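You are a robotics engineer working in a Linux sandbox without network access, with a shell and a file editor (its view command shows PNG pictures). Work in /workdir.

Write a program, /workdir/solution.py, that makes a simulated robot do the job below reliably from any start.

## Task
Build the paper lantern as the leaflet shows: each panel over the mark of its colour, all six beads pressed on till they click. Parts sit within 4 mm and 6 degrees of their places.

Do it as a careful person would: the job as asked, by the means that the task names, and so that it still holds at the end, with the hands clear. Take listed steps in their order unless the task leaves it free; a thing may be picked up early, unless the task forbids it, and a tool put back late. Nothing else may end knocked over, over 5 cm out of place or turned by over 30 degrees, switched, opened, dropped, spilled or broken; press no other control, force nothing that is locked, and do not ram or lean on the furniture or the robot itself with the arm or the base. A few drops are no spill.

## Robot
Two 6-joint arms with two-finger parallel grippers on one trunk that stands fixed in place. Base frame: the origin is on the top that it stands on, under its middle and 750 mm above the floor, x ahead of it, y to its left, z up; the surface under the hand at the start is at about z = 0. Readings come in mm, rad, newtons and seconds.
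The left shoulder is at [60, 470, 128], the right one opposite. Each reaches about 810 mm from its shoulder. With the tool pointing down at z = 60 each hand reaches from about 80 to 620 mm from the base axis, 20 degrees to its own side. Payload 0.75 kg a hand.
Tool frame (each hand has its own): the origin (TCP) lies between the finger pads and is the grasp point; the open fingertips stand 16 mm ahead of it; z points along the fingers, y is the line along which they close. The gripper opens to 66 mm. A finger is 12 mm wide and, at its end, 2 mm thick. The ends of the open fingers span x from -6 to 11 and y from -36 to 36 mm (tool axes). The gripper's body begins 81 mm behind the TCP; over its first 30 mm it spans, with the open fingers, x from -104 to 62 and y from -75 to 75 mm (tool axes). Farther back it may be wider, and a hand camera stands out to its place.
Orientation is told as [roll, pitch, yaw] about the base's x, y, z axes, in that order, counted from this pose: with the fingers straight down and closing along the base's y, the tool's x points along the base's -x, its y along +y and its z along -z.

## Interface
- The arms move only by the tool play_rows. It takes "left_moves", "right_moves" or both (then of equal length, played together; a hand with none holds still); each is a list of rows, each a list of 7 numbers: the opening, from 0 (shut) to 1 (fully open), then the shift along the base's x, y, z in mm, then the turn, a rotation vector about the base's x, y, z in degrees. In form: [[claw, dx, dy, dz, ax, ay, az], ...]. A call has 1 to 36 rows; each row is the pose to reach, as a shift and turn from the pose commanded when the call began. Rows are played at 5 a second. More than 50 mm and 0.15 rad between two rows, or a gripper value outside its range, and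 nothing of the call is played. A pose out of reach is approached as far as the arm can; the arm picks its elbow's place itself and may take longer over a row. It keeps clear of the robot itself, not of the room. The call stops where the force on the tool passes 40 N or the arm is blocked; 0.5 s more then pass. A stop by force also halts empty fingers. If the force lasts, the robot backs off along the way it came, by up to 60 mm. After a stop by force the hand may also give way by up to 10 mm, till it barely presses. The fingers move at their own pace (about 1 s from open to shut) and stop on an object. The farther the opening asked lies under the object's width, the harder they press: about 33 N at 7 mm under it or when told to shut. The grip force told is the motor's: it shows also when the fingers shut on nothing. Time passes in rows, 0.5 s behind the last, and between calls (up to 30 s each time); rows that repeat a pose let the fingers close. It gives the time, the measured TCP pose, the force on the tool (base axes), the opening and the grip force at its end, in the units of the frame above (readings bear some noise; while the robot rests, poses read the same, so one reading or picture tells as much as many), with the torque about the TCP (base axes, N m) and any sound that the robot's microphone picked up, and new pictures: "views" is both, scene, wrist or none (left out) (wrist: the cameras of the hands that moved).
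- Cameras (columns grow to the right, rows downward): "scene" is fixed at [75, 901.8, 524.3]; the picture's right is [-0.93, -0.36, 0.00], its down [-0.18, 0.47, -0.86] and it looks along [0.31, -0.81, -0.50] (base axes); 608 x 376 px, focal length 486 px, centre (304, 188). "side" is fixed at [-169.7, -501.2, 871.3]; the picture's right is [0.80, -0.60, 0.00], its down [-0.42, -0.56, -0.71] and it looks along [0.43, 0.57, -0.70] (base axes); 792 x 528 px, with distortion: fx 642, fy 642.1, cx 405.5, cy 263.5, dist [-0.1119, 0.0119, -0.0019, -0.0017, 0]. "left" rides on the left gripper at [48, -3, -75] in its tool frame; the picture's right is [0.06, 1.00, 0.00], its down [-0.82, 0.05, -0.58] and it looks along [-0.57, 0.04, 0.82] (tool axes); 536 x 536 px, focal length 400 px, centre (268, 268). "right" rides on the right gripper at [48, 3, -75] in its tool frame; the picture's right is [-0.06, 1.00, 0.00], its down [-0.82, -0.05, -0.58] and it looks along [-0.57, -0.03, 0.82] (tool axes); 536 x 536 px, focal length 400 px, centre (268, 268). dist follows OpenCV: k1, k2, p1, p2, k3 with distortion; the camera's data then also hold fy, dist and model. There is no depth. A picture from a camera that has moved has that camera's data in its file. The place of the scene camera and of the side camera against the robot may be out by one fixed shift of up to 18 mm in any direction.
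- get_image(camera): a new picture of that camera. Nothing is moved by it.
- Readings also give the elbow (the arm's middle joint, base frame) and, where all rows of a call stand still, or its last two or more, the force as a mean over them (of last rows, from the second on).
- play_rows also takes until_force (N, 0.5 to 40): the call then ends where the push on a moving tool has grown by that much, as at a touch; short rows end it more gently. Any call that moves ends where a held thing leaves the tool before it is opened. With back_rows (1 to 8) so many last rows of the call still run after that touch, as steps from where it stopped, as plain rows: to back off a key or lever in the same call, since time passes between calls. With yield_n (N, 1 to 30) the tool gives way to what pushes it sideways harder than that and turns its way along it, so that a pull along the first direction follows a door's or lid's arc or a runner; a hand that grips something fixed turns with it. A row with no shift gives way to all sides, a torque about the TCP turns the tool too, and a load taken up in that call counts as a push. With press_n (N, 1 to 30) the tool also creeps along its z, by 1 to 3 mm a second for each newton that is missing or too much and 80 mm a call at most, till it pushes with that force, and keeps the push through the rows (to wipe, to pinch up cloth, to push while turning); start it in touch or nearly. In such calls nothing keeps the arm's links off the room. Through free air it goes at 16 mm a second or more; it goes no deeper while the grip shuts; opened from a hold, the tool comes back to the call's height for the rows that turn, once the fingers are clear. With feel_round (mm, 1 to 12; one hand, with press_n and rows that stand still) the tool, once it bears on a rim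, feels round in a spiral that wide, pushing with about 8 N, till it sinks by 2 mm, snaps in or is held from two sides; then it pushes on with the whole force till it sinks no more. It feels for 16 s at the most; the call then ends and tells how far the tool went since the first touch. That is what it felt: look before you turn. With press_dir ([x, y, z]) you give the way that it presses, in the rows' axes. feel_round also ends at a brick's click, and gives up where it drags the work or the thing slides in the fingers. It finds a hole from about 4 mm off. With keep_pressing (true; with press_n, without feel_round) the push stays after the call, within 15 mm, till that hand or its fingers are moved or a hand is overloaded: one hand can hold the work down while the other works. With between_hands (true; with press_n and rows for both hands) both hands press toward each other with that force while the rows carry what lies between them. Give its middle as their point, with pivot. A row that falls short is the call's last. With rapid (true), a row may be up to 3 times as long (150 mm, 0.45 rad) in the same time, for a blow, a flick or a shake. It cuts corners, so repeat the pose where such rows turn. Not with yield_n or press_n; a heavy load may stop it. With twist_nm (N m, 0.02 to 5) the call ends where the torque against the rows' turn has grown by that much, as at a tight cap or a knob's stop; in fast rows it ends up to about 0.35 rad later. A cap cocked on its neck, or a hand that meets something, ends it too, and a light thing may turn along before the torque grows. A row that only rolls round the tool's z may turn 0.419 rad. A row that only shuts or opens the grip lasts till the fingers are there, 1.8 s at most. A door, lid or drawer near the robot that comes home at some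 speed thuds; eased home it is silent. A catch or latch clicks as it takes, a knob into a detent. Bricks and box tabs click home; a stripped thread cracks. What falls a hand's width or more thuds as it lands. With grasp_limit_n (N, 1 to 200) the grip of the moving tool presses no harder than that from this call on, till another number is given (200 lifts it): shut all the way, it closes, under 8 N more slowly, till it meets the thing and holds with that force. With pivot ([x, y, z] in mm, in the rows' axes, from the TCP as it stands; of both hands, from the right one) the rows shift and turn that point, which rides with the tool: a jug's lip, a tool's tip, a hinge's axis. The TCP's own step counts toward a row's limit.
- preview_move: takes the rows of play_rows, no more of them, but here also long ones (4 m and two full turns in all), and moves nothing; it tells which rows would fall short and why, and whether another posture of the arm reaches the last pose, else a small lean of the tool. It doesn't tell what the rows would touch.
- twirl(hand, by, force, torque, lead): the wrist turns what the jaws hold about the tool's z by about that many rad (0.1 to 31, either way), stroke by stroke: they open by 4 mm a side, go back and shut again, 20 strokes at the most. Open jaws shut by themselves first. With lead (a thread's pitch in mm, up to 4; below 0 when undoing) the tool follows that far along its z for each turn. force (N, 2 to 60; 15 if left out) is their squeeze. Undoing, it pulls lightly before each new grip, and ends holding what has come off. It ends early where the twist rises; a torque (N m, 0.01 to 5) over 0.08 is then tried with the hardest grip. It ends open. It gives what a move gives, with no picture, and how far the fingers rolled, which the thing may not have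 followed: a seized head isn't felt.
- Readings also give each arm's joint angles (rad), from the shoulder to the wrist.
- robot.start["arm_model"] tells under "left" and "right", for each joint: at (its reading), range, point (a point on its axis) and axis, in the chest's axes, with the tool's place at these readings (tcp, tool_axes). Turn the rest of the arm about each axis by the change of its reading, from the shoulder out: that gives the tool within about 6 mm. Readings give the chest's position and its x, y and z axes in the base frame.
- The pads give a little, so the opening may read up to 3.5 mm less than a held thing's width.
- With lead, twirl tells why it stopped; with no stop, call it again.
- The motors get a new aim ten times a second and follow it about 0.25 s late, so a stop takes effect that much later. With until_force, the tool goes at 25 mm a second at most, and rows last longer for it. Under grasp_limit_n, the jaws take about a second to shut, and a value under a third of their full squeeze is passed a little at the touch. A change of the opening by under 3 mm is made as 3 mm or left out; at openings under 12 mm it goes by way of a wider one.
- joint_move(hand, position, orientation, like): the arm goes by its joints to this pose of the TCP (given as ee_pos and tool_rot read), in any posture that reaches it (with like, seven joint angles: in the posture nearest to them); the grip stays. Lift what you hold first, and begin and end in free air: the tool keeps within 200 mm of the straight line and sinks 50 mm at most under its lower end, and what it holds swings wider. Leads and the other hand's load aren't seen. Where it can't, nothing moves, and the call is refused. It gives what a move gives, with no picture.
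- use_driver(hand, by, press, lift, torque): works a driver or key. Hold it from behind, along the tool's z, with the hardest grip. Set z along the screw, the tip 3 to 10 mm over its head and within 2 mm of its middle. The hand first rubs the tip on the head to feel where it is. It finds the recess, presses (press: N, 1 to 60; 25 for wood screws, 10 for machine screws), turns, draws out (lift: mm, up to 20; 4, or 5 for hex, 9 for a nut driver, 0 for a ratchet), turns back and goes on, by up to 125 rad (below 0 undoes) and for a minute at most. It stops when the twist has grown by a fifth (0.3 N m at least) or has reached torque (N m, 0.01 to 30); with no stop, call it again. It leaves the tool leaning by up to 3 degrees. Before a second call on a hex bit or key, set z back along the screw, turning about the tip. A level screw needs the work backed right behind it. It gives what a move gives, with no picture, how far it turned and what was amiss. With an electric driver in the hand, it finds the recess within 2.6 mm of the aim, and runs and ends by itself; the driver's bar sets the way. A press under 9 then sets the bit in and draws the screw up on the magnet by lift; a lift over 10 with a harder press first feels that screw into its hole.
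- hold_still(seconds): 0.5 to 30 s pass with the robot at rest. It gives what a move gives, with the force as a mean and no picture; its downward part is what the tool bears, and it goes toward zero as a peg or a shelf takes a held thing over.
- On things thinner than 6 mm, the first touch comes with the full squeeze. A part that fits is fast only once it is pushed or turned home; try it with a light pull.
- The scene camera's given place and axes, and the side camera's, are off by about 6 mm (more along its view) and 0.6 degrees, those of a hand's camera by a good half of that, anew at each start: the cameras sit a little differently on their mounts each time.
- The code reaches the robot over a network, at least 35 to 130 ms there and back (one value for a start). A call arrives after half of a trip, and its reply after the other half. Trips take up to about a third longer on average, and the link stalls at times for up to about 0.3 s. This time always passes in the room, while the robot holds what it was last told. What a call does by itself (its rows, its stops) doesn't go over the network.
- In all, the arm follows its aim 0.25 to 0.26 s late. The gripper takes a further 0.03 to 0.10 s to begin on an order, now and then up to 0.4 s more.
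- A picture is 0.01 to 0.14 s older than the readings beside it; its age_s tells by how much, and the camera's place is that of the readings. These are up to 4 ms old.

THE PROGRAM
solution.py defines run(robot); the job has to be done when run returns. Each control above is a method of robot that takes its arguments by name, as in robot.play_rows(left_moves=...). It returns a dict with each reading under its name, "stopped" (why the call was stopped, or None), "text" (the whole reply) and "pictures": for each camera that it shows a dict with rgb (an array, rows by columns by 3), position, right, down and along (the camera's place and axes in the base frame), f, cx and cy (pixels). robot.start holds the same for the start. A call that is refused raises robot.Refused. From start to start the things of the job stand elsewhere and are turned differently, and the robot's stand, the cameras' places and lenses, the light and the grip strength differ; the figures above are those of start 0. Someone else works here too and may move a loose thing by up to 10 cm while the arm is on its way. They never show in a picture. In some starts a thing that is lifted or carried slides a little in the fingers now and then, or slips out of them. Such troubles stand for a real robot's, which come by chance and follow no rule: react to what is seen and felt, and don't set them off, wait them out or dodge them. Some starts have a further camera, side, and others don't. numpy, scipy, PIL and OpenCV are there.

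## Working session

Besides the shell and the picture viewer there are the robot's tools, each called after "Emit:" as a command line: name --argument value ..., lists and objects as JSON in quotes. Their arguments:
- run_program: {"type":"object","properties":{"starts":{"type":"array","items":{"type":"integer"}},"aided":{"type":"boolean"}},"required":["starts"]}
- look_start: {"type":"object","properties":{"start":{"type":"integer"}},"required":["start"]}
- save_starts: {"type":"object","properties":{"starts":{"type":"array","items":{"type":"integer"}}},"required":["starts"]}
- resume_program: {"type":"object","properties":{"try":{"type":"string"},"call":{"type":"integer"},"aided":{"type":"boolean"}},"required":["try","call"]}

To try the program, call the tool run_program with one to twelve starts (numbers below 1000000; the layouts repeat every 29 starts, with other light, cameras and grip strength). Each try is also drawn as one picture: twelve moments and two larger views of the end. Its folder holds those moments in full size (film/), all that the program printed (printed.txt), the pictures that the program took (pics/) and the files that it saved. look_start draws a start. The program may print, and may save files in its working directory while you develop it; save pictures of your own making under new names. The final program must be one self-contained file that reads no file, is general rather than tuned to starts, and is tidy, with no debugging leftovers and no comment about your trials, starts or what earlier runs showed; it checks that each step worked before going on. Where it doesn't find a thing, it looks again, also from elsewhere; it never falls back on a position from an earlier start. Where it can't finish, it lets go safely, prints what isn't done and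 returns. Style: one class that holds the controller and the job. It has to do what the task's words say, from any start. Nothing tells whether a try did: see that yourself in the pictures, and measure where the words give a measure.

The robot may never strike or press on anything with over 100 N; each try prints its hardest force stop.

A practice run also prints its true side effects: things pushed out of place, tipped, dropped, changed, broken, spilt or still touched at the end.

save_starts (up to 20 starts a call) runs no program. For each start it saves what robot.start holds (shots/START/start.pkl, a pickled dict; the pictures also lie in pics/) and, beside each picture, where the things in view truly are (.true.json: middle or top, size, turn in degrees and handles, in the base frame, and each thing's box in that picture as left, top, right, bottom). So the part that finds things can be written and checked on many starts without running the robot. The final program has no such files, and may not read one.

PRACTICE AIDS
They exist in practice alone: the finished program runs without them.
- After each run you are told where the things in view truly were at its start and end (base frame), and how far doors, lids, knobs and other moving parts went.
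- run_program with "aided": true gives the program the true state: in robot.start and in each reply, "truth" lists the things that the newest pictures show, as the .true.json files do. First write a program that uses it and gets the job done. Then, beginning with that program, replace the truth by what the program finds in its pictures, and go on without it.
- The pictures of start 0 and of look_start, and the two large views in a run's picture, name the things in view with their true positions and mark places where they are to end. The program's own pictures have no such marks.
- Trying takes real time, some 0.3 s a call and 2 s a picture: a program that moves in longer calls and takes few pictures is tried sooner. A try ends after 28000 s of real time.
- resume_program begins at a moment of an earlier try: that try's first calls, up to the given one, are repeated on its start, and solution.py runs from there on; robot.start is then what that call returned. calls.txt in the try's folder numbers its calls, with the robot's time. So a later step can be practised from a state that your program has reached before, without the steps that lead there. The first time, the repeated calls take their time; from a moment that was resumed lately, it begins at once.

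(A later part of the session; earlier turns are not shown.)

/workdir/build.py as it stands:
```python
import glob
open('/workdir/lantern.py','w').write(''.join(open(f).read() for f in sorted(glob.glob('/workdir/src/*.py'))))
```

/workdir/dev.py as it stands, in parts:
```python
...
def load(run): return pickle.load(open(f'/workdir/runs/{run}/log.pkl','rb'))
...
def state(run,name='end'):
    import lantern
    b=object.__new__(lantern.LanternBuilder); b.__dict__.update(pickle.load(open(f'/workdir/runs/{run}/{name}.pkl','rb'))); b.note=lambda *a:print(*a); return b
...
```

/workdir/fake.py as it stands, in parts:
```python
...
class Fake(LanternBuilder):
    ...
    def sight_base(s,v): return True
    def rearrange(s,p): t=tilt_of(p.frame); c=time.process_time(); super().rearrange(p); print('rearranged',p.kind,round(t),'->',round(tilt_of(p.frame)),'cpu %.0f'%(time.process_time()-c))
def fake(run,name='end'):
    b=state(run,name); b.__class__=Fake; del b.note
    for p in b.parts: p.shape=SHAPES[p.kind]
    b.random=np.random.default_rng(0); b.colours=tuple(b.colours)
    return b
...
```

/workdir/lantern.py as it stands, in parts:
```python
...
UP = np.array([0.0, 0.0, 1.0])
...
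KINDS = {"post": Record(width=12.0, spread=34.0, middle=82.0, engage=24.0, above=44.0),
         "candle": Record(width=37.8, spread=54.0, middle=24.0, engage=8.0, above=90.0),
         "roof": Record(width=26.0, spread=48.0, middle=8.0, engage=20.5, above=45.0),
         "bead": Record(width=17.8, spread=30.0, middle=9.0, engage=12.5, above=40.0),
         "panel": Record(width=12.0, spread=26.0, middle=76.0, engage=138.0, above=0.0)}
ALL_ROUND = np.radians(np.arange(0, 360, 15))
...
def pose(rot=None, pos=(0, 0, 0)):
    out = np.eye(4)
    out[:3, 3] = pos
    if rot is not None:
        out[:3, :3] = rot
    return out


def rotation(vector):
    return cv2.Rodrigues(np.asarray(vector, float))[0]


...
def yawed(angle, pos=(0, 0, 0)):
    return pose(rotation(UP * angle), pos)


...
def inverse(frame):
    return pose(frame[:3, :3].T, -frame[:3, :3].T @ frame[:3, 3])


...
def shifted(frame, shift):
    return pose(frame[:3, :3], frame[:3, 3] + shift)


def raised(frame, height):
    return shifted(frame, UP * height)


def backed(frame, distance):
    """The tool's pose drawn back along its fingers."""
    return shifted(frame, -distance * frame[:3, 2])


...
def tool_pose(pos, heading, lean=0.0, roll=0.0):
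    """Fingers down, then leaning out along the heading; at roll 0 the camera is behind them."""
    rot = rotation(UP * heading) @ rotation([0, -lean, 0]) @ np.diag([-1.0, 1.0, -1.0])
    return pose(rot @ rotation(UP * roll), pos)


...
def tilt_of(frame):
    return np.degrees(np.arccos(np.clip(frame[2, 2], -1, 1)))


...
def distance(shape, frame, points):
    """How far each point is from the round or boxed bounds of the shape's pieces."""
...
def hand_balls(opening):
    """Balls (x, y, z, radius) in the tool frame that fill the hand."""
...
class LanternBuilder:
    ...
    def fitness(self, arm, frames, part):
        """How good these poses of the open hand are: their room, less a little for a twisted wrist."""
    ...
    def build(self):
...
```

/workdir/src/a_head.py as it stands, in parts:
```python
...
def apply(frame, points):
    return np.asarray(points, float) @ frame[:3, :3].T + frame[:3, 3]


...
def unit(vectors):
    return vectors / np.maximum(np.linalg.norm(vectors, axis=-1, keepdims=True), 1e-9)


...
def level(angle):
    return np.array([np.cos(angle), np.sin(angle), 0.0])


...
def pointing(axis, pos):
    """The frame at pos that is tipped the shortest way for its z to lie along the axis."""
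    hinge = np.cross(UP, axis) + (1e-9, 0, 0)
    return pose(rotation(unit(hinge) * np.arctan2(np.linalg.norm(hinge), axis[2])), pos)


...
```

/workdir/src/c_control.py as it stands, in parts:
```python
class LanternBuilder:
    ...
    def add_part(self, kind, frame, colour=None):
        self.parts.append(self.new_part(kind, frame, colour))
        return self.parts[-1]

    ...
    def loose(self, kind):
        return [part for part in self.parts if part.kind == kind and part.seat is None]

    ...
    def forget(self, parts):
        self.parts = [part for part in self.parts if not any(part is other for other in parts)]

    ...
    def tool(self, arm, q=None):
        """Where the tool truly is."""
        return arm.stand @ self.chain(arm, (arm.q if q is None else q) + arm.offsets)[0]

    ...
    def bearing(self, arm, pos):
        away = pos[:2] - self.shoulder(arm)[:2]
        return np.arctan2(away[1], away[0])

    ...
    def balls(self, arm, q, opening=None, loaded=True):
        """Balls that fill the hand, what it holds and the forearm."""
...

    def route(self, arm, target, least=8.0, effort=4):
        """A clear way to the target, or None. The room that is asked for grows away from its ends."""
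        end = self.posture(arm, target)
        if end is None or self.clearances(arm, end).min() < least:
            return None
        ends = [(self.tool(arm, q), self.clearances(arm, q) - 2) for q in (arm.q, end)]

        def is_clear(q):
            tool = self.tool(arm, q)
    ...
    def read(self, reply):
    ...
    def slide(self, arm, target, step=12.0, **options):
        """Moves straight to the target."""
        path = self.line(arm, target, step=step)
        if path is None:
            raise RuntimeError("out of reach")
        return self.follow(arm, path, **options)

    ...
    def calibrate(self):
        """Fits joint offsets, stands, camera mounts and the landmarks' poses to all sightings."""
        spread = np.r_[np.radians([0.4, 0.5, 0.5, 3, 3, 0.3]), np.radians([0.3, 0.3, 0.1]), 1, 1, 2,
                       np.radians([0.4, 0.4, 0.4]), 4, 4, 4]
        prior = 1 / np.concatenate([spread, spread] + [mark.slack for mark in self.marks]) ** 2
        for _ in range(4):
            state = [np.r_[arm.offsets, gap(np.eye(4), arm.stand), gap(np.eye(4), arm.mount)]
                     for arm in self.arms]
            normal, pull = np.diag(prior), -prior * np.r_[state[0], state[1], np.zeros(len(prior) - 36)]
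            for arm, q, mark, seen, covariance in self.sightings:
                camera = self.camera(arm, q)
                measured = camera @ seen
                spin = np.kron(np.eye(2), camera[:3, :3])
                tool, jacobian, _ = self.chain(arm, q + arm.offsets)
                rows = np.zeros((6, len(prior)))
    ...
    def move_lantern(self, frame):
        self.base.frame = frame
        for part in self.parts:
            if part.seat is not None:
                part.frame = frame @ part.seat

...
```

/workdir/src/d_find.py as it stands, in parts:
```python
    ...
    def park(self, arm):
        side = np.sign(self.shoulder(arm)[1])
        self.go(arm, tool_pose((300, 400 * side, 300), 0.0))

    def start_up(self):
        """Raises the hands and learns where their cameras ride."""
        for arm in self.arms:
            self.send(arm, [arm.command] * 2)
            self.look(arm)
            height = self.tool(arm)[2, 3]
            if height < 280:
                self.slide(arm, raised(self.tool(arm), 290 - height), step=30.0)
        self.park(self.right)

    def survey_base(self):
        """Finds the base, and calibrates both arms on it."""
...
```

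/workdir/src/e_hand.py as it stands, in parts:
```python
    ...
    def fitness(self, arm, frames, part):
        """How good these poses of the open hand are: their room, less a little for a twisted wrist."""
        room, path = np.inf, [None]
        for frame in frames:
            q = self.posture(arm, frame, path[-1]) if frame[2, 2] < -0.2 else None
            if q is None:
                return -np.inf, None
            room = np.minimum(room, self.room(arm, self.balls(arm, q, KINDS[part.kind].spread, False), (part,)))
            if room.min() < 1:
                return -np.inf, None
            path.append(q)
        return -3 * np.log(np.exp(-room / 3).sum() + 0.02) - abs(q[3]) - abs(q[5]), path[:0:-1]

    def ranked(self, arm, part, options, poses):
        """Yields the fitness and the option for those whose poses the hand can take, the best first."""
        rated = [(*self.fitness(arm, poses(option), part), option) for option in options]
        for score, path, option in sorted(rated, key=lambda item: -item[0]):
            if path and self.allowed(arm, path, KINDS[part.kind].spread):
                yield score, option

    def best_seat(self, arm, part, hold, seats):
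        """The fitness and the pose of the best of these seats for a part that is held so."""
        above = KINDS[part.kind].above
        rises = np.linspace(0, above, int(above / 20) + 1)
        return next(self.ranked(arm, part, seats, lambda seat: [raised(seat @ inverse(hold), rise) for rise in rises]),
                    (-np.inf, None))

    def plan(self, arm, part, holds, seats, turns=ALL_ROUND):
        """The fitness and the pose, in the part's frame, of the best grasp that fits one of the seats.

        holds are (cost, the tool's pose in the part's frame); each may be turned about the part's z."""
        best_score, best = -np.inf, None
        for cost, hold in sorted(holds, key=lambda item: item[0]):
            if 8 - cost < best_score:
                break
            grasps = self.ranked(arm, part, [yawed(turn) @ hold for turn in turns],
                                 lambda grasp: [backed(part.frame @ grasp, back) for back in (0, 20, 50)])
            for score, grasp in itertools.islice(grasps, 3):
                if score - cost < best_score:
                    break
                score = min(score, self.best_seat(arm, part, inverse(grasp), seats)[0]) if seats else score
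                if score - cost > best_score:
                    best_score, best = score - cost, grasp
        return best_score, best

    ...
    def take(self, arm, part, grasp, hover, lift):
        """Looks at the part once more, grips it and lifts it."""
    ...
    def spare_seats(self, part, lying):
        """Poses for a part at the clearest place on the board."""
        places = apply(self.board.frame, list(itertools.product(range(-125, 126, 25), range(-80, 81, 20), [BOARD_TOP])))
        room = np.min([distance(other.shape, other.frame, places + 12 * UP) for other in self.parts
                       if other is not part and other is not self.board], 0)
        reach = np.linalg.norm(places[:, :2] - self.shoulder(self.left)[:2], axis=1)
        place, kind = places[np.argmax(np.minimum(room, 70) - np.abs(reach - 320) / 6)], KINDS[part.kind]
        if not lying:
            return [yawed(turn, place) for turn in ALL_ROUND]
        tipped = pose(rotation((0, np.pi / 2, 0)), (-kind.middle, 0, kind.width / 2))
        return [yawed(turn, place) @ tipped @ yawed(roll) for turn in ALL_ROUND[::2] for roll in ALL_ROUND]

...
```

```bash
cd /workdir; cat > t8.py <<'E'
"""whole-job dry run on a true layout"""
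from fake import *
import json,glob
def things(n):
    T={}
    for f in glob.glob(f'/workdir/shots/{n}/pics/*.true.json'):
        for t in json.load(open(f))['things']: T[t['name'],tuple(t['centre'])]=t
    return list(T.values())
class Dry(Fake):
    def T(s,name): return [t for t in s.things if name in t['name']]
    def fr(s,t,h,extra=0):
        F=yawed(np.radians(t['yaw']+extra))@pose(rotation((0,np.radians(t.get('tilt',0)),0))); return shifted(F,np.array(t['centre'])-h*F[:3,2])
    def sight_base(s,v):
        if not s.base: s.base=s.add_part('base',s.fr(s.T('base')[0],20)); s.colours=('red','yellow','green')*2
        return True
    def sight_roof(s,v,m):
        s.roof=s.roof or s.add_part('roof',s.fr(s.T('roof')[0],22)); return True
    def survey_posts(s):
        for t in s.T('post'): s.add_part('post',s.fr(t,82)); s.add_part('cup',s.fr(t,82))
        s.floors['left']=85.
    def survey_board(s):
        assert not s.board,'second survey'
        c=np.mean([t['centre'] for t in s.T('post')],0); s.board=s.add_part('board',pose(None,(c[0]-100,c[1],0))); s.floors['left']=30.
        s.add_part('candle',s.fr(s.T('candle')[0],34))
        for t in s.T('bead'): s.add_part('bead',s.fr(t,9.5))
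        r=np.random.default_rng(s.n)
        while len(s.loose('bead'))<6:
            p=np.array([r.uniform(190,400),c[1]+r.uniform(-100,100),8]); tilt=r.choice([0,0,0,86,125,154])
            if min(distance(q.shape,q.frame,p[None]+9*UP)[0] for q in s.parts if q is not s.board)>16: s.add_part('bead',s.fr(dict(yaw=r.uniform(0,360),tilt=tilt,centre=p+9.5*UP),9.5))
    def survey_panels(s):
        if not s.loose('panel'):
            for t in s.T('panel'): t['tilt']=0; F=s.fr(t,76,90); s.add_part('panel',F,t['name'].split()[0]); s.add_part('rack',F)
        s.floors['right']=60.
    def start_up(s):
        for a,l in zip(s.arms,LENS): a.lens=l
        super().start_up()
LENS=[a.lens for a in state('025_start0').arms]
for n in map(int,sys.argv[1:]):
    st=pickle.load(open(f'/workdir/shots/{n}/start.pkl','rb')); b=Dry(Record(start=st,Refused=KeyboardInterrupt)); b.things=things(n); b.n=n
    c=time.process_time(); print('== layout',n,len(b.T('post')),len(b.T('panel')))
    try: b.build()
    except Exception: print(traceback.format_exc()[-600:])
    print('rows/5',b.t//5,'cpu %.0f'%(time.process_time()-c),flush=True)
E
timeout 550 python3 t8.py 0 12
```

```text
== layout 0 6 6
GO FAIL left [363.12 331.26  79.8 ] [358.  330.   74.5] [29.83 33.09] [ 4.46 28.5 ] [0.23 0.23 1.86 0.34 1.38 0.72] [ 0.44  0.04  2.06  0.    1.04 -0.03]
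TROUBLE no clear way travel < go < _go < take < take_upright < set_bead < build
 recent call last):
  File "/workdir/t8.py", line 41, in <module>
    try: b.build()
         ~~~~~~~^^
  File "/workdir/lantern.py", line 1660, in build
    step()
    ~~~~^^
  File "/workdir/lantern.py", line 1515, in set_bead
    self.take_upright(self.find("bead", self.survey_board)[0], holds, self.on_base(seats), 45)
                      ~~~~~~~~~^^^^^^^^^^^^^^^^^^^^^^^^^^^
  File "/workdir/lantern.py", line 1466, in find
    survey()
    ~~~~~~^^
  File "/workdir/t8.py", line 22, in survey_board
    assert not s.board,'second survey'
           ^^^^^^^^^^^
AssertionError: second survey

rows/5 351 cpu 21
== layout 12 6 6
rearranged bead 154 -> 90 cpu 7
rearranged bead 90 -> 90 cpu 4
rearranged bead 90 -> 90 cpu 5
rearranged bead 90 -> 90 cpu 5
TROUBLE the bead does not stand up take_upright < set_bead < build
 recent call last):
  File "/workdir/t8.py", line 41, in <module>
    try: b.build()
         ~~~~~~~^^
  File "/workdir/lantern.py", line 1660, in build
    step()
    ~~~~^^
  File "/workdir/lantern.py", line 1515, in set_bead
    self.take_upright(self.find("bead", self.survey_board)[0], holds, self.on_base(seats), 45)
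                      ~~~~~~~~~^^^^^^^^^^^^^^^^^^^^^^^^^^^
  File "/workdir/lantern.py", line 1466, in find
    survey()
    ~~~~~~^^
  File "/workdir/t8.py", line 22, in survey_board
    assert not s.board,'second survey'
           ^^^^^^^^^^^
AssertionError: second survey

rows/5 471 cpu 40
```

```bash
cd /workdir; python3 - <<'E'
def sub(f,a,b,n=1):
    s=open(f).read(); assert s.count(a)>=1,(f,a); open(f,'w').write(s.replace(a,b,n))
C,E,F='src/c_control.py','src/e_hand.py','src/f_job.py'
sub(E,'''their room, less a little for a twisted wrist."""
        room, path = np.inf, [None]''','''their room, of which the body wants more than the
        fingertips, less a little for a twisted wrist. Also gives their postures, the last first."""
        room, path, spread = np.inf, [None], KINDS[part.kind].spread''')
sub(E,'''self.balls(arm, q, KINDS[part.kind].spread, False), (part,)))''','''self.balls(arm, q, spread, False), (part,)))''')
sub(E,'''        return -3 * np.log(''','''        room -= np.r_[np.clip(-hand_balls(round(spread))[:, 2] / 10, 0, 8), np.full(8, 8)]
        return -3 * np.log(''')
sub(C,'''target, least=8.0, effort=4):''','''target, least=0.0, effort=4):''')
E
python3 build.py; cat > t9.py <<'E'
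from fake import *
b=fake('025_start0','roof'); L=b.left; b.forget(b.loose('bead')[1:]); p=b.loose('bead')[0]
print(L.limits)
seats=b.spare_seats(p,False); print(seats[0][:3,3])
middle=9*UP; across=[(abs(lean)/20,backed(tool_pose(middle,0,np.radians(lean)),12.5)) for lean in range(-130,131,10)]
for x in (220,300,370):
  for az in range(0,360,45):
    p.frame=yawed(np.radians(az),(x,500,8))@pose(rotation((0,np.pi/2,0)),(-9,0,8.9))
    s,g=b.plan(L,p,across,seats); print(x,az,round(s,1),g is not None and (round(180-tilt_of(g)),round(180-tilt_of(p.frame@g))),end=' | ')
  print()
E
python3 t9.py
```

```text
[[-3.05  3.05]
 [-1.82  1.22]
 [ 0.03  3.11]
 [-3.05  3.05]
 [-1.83  2.2 ]
 [-3.05  3.05]]
[322.34 345.27   7.95]
220 0 -8.7 (50, 40) | 220 45 -6.9 (40, 50) | 220 90 -7.3 (40, 50) | 220 135 -inf False | 220 180 -inf False | 220 225 -inf False | 220 270 -inf False | 220 315 -7.8 (50, 40) | 
300 0 -8.7 (50, 40) | 300 45 -7.1 (40, 50) | 300 90 -7.6 (40, 50) | 300 135 -7.7 (50, 40) | 300 180 -inf False | 300 225 -7.7 (50, 40) | 300 270 -7.8 (50, 40) | 300 315 -7.8 (50, 40) | 
370 0 -inf False | 370 45 -inf False | 370 90 -7.9 (50, 40) | 370 135 -7.7 (50, 40) | 370 180 -inf False | 370 225 -7.7 (50, 40) | 370 270 -8.0 (50, 40) | 370 315 -inf False | 
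```

```bash
cd /workdir; python3 - <<'E'
def sub(f,a,b,n=1):
    s=open(f).read(); assert s.count(a)>=1,(f,a); open(f,'w').write(s.replace(a,b,n))
C,E,F='src/c_control.py','src/e_hand.py','src/f_job.py'
sub(E,'''        return [yawed(turn, place) @ tipped @ yawed(roll) for turn in ALL_ROUND[::2] for roll in ALL_ROUND]''',
'''        return [yawed(self.bearing(self.left, place) + turn, place) @ tipped @ yawed(roll)
                for turn in (-1.8, -1.4, 1.4, 1.8) for roll in ALL_ROUND]''')
sub(E,'at the clearest place on the board."""','at the clearest place on the board; it lies across the arm\'s reach."""')
sub(E,'for _ in range(4):\n            if not self.identify','for _ in range(5):\n            if not self.identify')
E
python3 build.py; (timeout 560 python3 t8.py 0 12 17 4 25 23 > o1.txt 2>&1 &  timeout 560 python3 t8.py 6 5 1 8 20 27 > o2.txt 2>&1; wait); cat o1.txt o2.txt | grep -v "^ \|^$\|^Assert"
```

```text
== layout 0 6 6
rearranged bead 86 -> 0 cpu 4
GO FAIL left [193.57 505.62  80.25] [190.89 545.65  54.7 ] [36.5  33.54] [27.09  4.33] [-0.65 -0.35  2.53  0.27  1.35  0.52] [-1.05  0.08  2.41  0.39  1.46  2.93]
TROUBLE no clear way travel < go < _go < take < rearrange < rearrange < take_upright < set_bead < build
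rows/5 546 cpu 46
== layout 12 6 6
rearranged bead 154 -> 90 cpu 4
rearranged bead 90 -> 0 cpu 4
TROUBLE no room to take the bead take < rearrange < rearrange < take_upright < set_bead < build
rows/5 614 cpu 50
== layout 17 6 6
rearranged candle 90 -> 0 cpu 4
rearranged bead 86 -> 90 cpu 5
rearranged bead 90 -> 0 cpu 3
rearranged bead 86 -> 90 cpu 5
rearranged bead 90 -> 90 cpu 4
rearranged bead 90 -> 90 cpu 4
rearranged bead 90 -> 90 cpu 4
rearranged bead 90 -> 90 cpu 4
TROUBLE the bead does not stand up take_upright < set_bead < build
rows/5 757 cpu 70
== layout 4 6 6
rearranged bead 125 -> 90 cpu 6
rearranged bead 90 -> 0 cpu 5
rearranged bead 154 -> 90 cpu 4
rearranged bead 90 -> 0 cpu 3
TROUBLE no room to take the bead take < rearrange < rearrange < take_upright < set_bead < build
rows/5 606 cpu 50
== layout 25 6 6
TROUBLE out of reach slide < start_up < start_up < build
TROUBLE out of reach slide < start_up < start_up < build
TROUBLE out of reach slide < start_up < start_up < build
TROUBLE out of reach slide < start_up < start_up < build
Not done: post candle roof bead panel
rows/5 14 cpu 0
== layout 23 6 6
rearranged bead 125 -> 90 cpu 4
rearranged bead 90 -> 90 cpu 5
rearranged bead 90 -> 90 cpu 5
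rearranged bead 90 -> 90 cpu 5
rearranged bead 90 -> 90 cpu 5
TROUBLE the bead does not stand up take_upright < set_bead < build
rows/5 671 cpu 62
== layout 6 6 6
rearranged bead 154 -> 90 cpu 4
rearranged bead 90 -> 90 cpu 5
rearranged bead 90 -> 90 cpu 6
rearranged bead 90 -> 90 cpu 5
rearranged bead 90 -> 90 cpu 6
TROUBLE the bead does not stand up take_upright < set_bead < build
rows/5 560 cpu 54
== layout 5 6 6
rearranged bead 154 -> 90 cpu 5
rearranged bead 90 -> 90 cpu 4
rearranged bead 90 -> 90 cpu 5
rearranged bead 90 -> 90 cpu 5
rearranged bead 90 -> 90 cpu 4
TROUBLE the bead does not stand up take_upright < set_bead < build
rows/5 636 cpu 57
== layout 1 6 6
The lantern is built.
rows/5 976 cpu 59
== layout 8 6 6
rearranged bead 86 -> 90 cpu 5
rearranged bead 90 -> 0 cpu 5
rearranged bead 124 -> 90 cpu 4
rearranged bead 90 -> 0 cpu 5
The lantern is built.
rows/5 1132 cpu 82
== layout 20 6 6
rearranged bead 154 -> 90 cpu 3
rearranged bead 90 -> 90 cpu 4
rearranged bead 90 -> 90 cpu 5
rearranged bead 90 -> 90 cpu 5
rearranged bead 90 -> 90 cpu 5
TROUBLE the bead does not stand up take_upright < set_bead < build
rows/5 602 cpu 54
== layout 27 6 6
rearranged bead 154 -> 90 cpu 3
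rearranged bead 90 -> 90 cpu 5
rearranged bead 90 -> 90 cpu 5
rearranged bead 90 -> 90 cpu 5
rearranged bead 90 -> 90 cpu 5
TROUBLE the bead does not stand up take_upright < set_bead < build
rows/5 512 cpu 48
```

```bash
cd /workdir; python3 - <<'E'
def sub(f,a,b,n=1):
    s=open(f).read(); assert s.count(a)>=1,(f,a); open(f,'w').write(s.replace(a,b,n))
sub('src/d_find.py','''            height = self.tool(arm)[2, 3]
            if height < 280:
                self.slide(arm, raised(self.tool(arm), 290 - height), step=30.0)
        self.park(self.right)
''','''        self.park(self.right)
        self.park(self.left)
''')
E
python3 build.py; cat > t9.py <<'E'
from fake import *
import fake as F
b=fake('025_start0','roof'); L=b.left; b.forget(b.loose('bead')[1:]+b.loose('cup')); p=b.loose('bead')[0]
b.move_lantern(shifted(b.base.frame,(0,-200,0)))
middle=9*UP
for x in (260,300,340,380,420):
  print('put r',x-60,end=': ')
  for lean in (30,40,45,50,55):
    hold=inverse(backed(tool_pose(middle,0,np.radians(lean)),12.5))
    print(lean,''.join('#' if b.fitness(L,[raised(yawed(t,(x,470,8))@inverse(hold),r) for r in (0,20,40)],p)[1] else '.' for t in ALL_ROUND),end=' ')
  print()
  print('   neg ',end='  : ')
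  for lean in (-30,-40,-45,-50,-55):
    hold=inverse(backed(tool_pose(middle,np.pi,np.radians(lean)),12.5))
    print(-lean,''.join('#' if b.fitness(L,[raised(yawed(t,(x,470,8))@inverse(hold),r) for r in (0,20,40)],p)[1] else '.' for t in ALL_ROUND),end=' ')
  print()
E
python3 t9.py; python3 - <<'E'
import pickle
for n in range(29):
    s=pickle.load(open(f'/workdir/shots/{n}/start.pkl','rb')); print(n,[int(x) for x in s['left_ee_pos']],[int(x) for x in s['right_ee_pos']],end=' | ')
E
```

```text
put r 200: 30 .##########...########## 40 ..#########...#########. 45 ..#########...#########. 50 ...#######.....#######.. 55 ...#######.....#######.. 
   neg   : 30 ..#####################. 40 ..#####################. 45 ..#####################. 50 ...#...........#######.. 55 ........................ 
put r 240: 30 ..#########...#########. 40 .##########...########## 45 .##########...########## 50 ..#########...#########. 55 ..#########...#########. 
   neg   : 30 ..#####################. 40 .####################### 45 .####################### 50 ..#............########. 55 ........................ 
put r 280: 30 ..#########...#########. 40 ..#########...#########. 45 .##########...########## 50 .##########...########## 55 .#########.....######### 
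   neg   : 30 ..#####################. 40 ..#####################. 45 .##########...########## 50 ...............#######.. 55 ........................ 
put r 320: 30 ..#########...#########. 40 ..########.....########. 45 .########.......######## 50 .########.......######## 55 .########.......######## 
   neg   : 30 ..########.....########. 40 ..########.....########. 45 .########.......######## 50 ................######.. 55 ........................ 
put r 360: 30 ..#######.......#######. 40 ..######.........######. 45 ..######.........######. 50 .#######.........####### 55 .#######.........####### 
   neg   : 30 ..#######.......#######. 40 ..######.........######. 45 ..######.........######. 50 .................#####.. 55 ........................ 
0 [285, 306, 350] [395, -470, 202] | 1 [356, 406, 314] [394, -470, 202] | 2 [287, 305, 339] [395, -469, 202] | 3 [260, 358, 321] [394, -470, 201] | 4 [368, 457, 305] [394, -469, 202] | 5 [320, 479, 265] [394, -469, 201] | 6 [282, 309, 354] [394, -468, 201] | 7 [316, 442, 317] [394, -469, 202] | 8 [295, 367, 302] [394, -469, 202] | 9 [356, 437, 258] [394, -469, 202] | 10 [310, 485, 252] [394, -469, 202] | 11 [343, 466, 250] [394, -469, 202] | 12 [310, 414, 339] [394, -469, 202] | 13 [369, 437, 314] [394, -469, 202] | 14 [272, 318, 354] [394, -469, 202] | 15 [349, 458, 329] [394, -470, 202] | 16 [315, 365, 252] [394, -470, 202] | 17 [282, 435, 281] [395, -469, 202] | 18 [329, 378, 289] [394, -468, 202] | 19 [294, 382, 266] [395, -470, 202] | 20 [338, 455, 290] [394, -470, 201] | 21 [330, 420, 338] [395, -469, 202] | 22 [351, 399, 259] [394, -469, 202] | 23 [355, 428, 264] [411, -559, 211] | 24 [269, 401, 281] [394, -469, 202] | 25 [376, 397, 277] [287, 2, 222] | 26 [330, 450, 252] [394, -469, 202] | 27 [286, 305, 353] [394, -469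, 202] | 28 [300, 365, 294] [394, -469, 202] | 
```

```bash
cd /workdir; python3 - <<'E'
def sub(f,a,b,n=1):
    s=open(f).read(); assert s.count(a)>=1,(f,a); open(f,'w').write(s.replace(a,b,n))
A,C,E,F='src/a_head.py','src/c_control.py','src/e_hand.py','src/f_job.py'
sub(A,'''    """The frame at pos that is tipped the shortest way for its z to lie along the axis."""
    hinge = np.cross(UP, axis) + (1e-9, 0, 0)
    return pose(rotation(unit(hinge) * np.arctan2(np.linalg.norm(hinge), axis[2])), pos)
''','''    """The frame at pos with its z along the axis and its y level."""
    return yawed(np.arctan2(axis[1], axis[0]), pos) @ pose(rotation((0, np.arccos(np.clip(axis[2], -1, 1)), 0)))
''')
sub(E,'''        return [yawed(self.bearing(self.left, place) + turn, place) @ tipped @ yawed(roll)
                for turn in (-1.8, -1.4, 1.4, 1.8) for roll in ALL_ROUND]''',
'''        again = backed(tool_pose(kind.middle * UP, 0, np.radians(50)), 12)
        seats = self.ranked(self.left, part, [yawed(turn, place) @ tipped for turn in ALL_ROUND],
                            lambda seat: [backed(seat @ again, back) for back in (0, 50)])
        return [seat @ yawed(roll) for _, seat in itertools.islice(seats, 6) for roll in ALL_ROUND]''')
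sub(E,"; it lies across the arm's reach.","; lying, it can be stood up from there.")
sub(E,"if seats else score","if seats is not None else score")
sub(E,"score = min(score, self.best_seat(arm, part, inverse(grasp), seats)[0]) if seats is not None else score","if seats is not None:\n                    score = min(score, self.best_seat(arm, part, inverse(grasp), seats)[0])")
s=open('fake.py').read()
s=s.replace("    def rearrange(s,p): t=tilt_of(p.frame); c=time.process_time(); super().rearrange(p);","""    def take(s,arm,p,g,*a):
        if g is None:
            c=apply(p.frame,9*UP); print('no grasp',p.kind,c.round(),'r',round(np.hypot(c[0]-60,c[1]-470)),p.frame[:3,2].round(2),sorted((round(distance(q.shape,q.frame,c[None])[0]),q.kind) for q in s.parts if q is not p)[:4])
        super().take(arm,p,g,*a)
    def rearrange(s,p): t=tilt_of(p.frame); c=time.process_time(); super().rearrange(p);""")
open('fake.py','w').write(s)
sub('t8.py',"s.add_part('bead',s.fr(t,9.5))\n","s.add_part('bead',s.fr(t,9.5))\n        if BEADS: s.forget(s.loose('bead')[1:])\n")
sub('t8.py',"LENS=[","BEADS=0\nLENS=[")
E
python3 build.py; (timeout 560 python3 t8.py 0 12 17 4 25 23 > o1.txt 2>&1 &  timeout 560 python3 t8.py 6 5 20 27 > o2.txt 2>&1; wait); cat o1.txt o2.txt | grep -v "^ \|^$\|^Assert\|-> 0"
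```

```text
== layout 0 6 6
rearranged bead 154 -> 90 cpu 7
The lantern is built.
rows/5 1080 cpu 83
== layout 12 6 6
rearranged bead 154 -> 90 cpu 6
no grasp bead [177. 513.   9.] r 125 [-0.09  0.99  0.07] [(8, 'board'), (20, 'foot'), (222, 'cup'), (236, 'cup')]
TROUBLE no room to take the bead take < take < rearrange < rearrange < take_upright < set_bead < build
rows/5 620 cpu 51
== layout 17 6 6
rearranged bead 86 -> 90 cpu 5
rearranged bead 86 -> 90 cpu 6
The lantern is built.
rows/5 1185 cpu 86
== layout 4 6 6
rearranged bead 125 -> 90 cpu 8
rearranged bead 154 -> 90 cpu 5
no grasp bead [207. 401.  18.] r 162 [-0.31  0.31 -0.9 ] [(10, 'board'), (58, 'foot'), (162, 'bead'), (162, 'bead')]
TROUBLE no room to take the bead take < take < rearrange < rearrange < take_upright < set_bead < build
rows/5 605 cpu 48
== layout 25 6 6
The lantern is built.
rows/5 965 cpu 64
== layout 23 6 6
rearranged bead 125 -> 90 cpu 6
no grasp panel [ 482. -103.   17.] r 712 [0. 0. 1.] [(-9, 'rack'), (37, 'rack'), (54, 'rack'), (66, 'rack')]
TROUBLE no room to take the panel take < take < take_panel < set_panel < build
The lantern is built.
rows/5 1061 cpu 78
== layout 6 6 6
rearranged bead 154 -> 90 cpu 7
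The lantern is built.
rows/5 1066 cpu 73
== layout 5 6 6
rearranged bead 154 -> 90 cpu 6
GO FAIL left [318.8  349.22  79.21] [345.68 329.52  60.95] [37.65 32.49] [12.14 15.13] [0.21 0.09 2.05 0.34 1.34 0.67] [ 0.48  0.47  1.64 -0.03  1.73 -0.04]
TROUBLE no clear way travel < go < _go < take < take < rearrange < rearrange < take_upright < set_bead < build
rows/5 509 cpu 52
== layout 20 6 6
rearranged bead 154 -> 90 cpu 4
rearranged bead 154 -> 90 cpu 4
rearranged bead 154 -> 90 cpu 5
rearranged bead 86 -> 90 cpu 5
The lantern is built.
rows/5 1303 cpu 99
== layout 27 6 6
rearranged bead 154 -> 90 cpu 5
rearranged bead 154 -> 90 cpu 5
rearranged bead 154 -> 90 cpu 5
rearranged bead 154 -> 90 cpu 5
rearranged bead 86 -> 90 cpu 4
The lantern is built.
rows/5 1395 cpu 119
```

Emit:
run_program --starts '[1,2]' --aided true

```text
start 1: the program ran to its end; ended at 1198 s after 724 calls; force stops 0; side effects: none; picture: runs/027_start1/film.png
truly, at the start (base frame, mm): lantern base middle [231.0, 127.0, 20.0], turned 178.0 degrees; bamboo post middle [470.0, 505.0, 90.0], turned -90.0 degrees; bamboo post middle [470.0, 430.0, 90.0], turned -90.0 degrees; bamboo post middle [470.0, 355.0, 90.0], turned -90.0 degrees; bamboo post middle [410.0, 505.0, 90.0], turned -90.0 degrees; bamboo post middle [410.0, 430.0, 90.0], turned -90.0 degrees; bamboo post middle [410.0, 355.0, 90.0], turned -90.0 degrees; battery candle middle [333.0, 561.0, 37.0], turned -122.0 degrees; lantern roof middle [191.0, -90.0, 30.0], turned 175.0 degrees; red lantern panel middle [478.0, -76.0, 84.0], turned -95.0 degrees; yellow lantern panel middle [432.0, -72.0, 84.0], turned -95.0 degrees; green lantern panel middle [387.0, -68.0, 84.0], turned -95.0 degrees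; red lantern panel middle [425.0, -162.0, 84.0], turned -95.0 degrees; yellow lantern panel middle [379.0, -158.0, 84.0], turned -95.0 degrees; green lantern panel middle [471.0, -166.0, 84.0], turned -95.0 degrees; gold bead middle [248.0, 447.0, 18.0], turned -172.0 degrees
truly, at the end (base frame, mm): lantern base middle [231.0, 127.0, 20.0], turned 178.0 degrees; bamboo post middle [192.0, 199.0, 90.0], turned -152.0 degrees; bamboo post middle [149.0, 129.0, 90.0], turned -172.0 degrees; bamboo post middle [188.0, 57.0, 90.0], turned -170.0 degrees; bamboo post middle [274.0, 196.0, 90.0], turned -132.0 degrees; bamboo post middle [313.0, 124.0, 90.0], turned -133.0 degrees; bamboo post middle [269.0, 54.0, 90.0], turned -135.0 degrees; battery candle middle [232.0, 126.0, 66.0], turned 103.0 degrees; lantern roof middle [231.0, 127.0, 174.0], turned 178.0 degrees; red lantern panel middle [233.0, 198.0, 100.0], turned -2.0 degrees; yellow lantern panel middle [170.0, 164.0, 100.0], turned -121.0 degrees; green lantern panel middle [168.0, 94.0, 100.0], turned -61.0 degrees; red lantern panel middle [229.0, 56.0, 100.0], turned -2.0 degrees; yellow lantern panel middle [291.0, 89.0, 100.0], turned -121.0 degrees; green lantern panel middle [293.0, 160.0, 100.0], turned -62.0 degrees; gold bead middle [313.0, 124.0, 170.0], turned 157.0 degrees
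Trouble 486 the bead is not where it was
The lantern is built.

start 2: the program ran to its end; ended at 785 s after 478 calls; force stops 0; side effects: pl bead1 is still touched; picture: runs/027_start2/film.png
truly, at the start (base frame, mm): lantern base middle [285.0, 129.0, 20.0], turned -83.0 degrees; bamboo post middle [470.0, 455.0, 90.0], turned -90.0 degrees; bamboo post middle [470.0, 380.0, 90.0], turned -90.0 degrees; bamboo post middle [470.0, 305.0, 90.0], turned -90.0 degrees; bamboo post middle [410.0, 455.0, 90.0], turned -90.0 degrees; bamboo post middle [410.0, 380.0, 90.0], turned -90.0 degrees; bamboo post middle [410.0, 305.0, 90.0], turned -90.0 degrees; battery candle middle [215.0, 424.0, 42.0], turned 81.0 degrees; lantern roof middle [184.0, -151.0, 30.0], turned -151.0 degrees; red lantern panel middle [469.0, -110.0, 84.0], turned -87.0 degrees; yellow lantern panel middle [423.0, -113.0, 84.0], turned -87.0 degrees; green lantern panel middle [377.0, -115.0, 84.0], turned -87.0 degrees; red lantern panel middle [429.0, -202.0, 84.0], turned -87.0 degrees; yellow lantern panel middle [383.0, -205.0, 84.0], turned -87.0 degrees; green lantern panel middle [475.0, -200.0, 84.0], turned -87.0 degrees; gold bead middle [272.0, 344.0, 18.0], turned -105.0 degrees
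truly, at the end (base frame, mm): lantern base middle [284.0, 126.0, 20.0], turned -85.0 degrees; bamboo post middle [279.0, 206.0, 90.0], turned -138.0 degrees; bamboo post middle [353.0, 171.0, 90.0], turned -135.0 degrees; bamboo post middle [367.0, 81.0, 93.0], turned -129.0 degrees; bamboo post middle [212.0, 158.0, 90.0], turned -156.0 degrees; bamboo post middle [219.0, 77.0, 90.0], turned -135.0 degrees; bamboo post middle [300.0, 34.0, 92.0], turned -145.0 degrees; battery candle middle [285.0, 125.0, 66.0], turned -48.0 degrees; lantern roof middle [288.0, 121.0, 175.0], turned -145.0 degrees; red lantern panel middle [469.0, -110.0, 84.0], turned -87.0 degrees; yellow lantern panel middle [423.0, -113.0, 84.0], turned -87.0 degrees; green lantern panel middle [377.0, -115.0, 84.0], turned -87.0 degrees; red lantern panel middle [429.0, -202.0, 84.0], turned -87.0 degrees; yellow lantern panel middle [383.0, -205.0, 84.0], turned -87.0 degrees; green lantern panel middle [475.0, -200.0, 84.0], turned -87.0 degrees; gold bead middle [295.0, 41.0, 172.0], turned -123.0 degrees
Trouble 149 stopped on the way (None)
Trouble 174 the candle is not where it was
Trouble 199 the candle is not where it was
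Trouble 399 the bead does not go on
Trouble 426 the bead does not go on
Trouble 451 the bead does not go on
Trouble 476 the bead does not go on
Not done: bead panel
```

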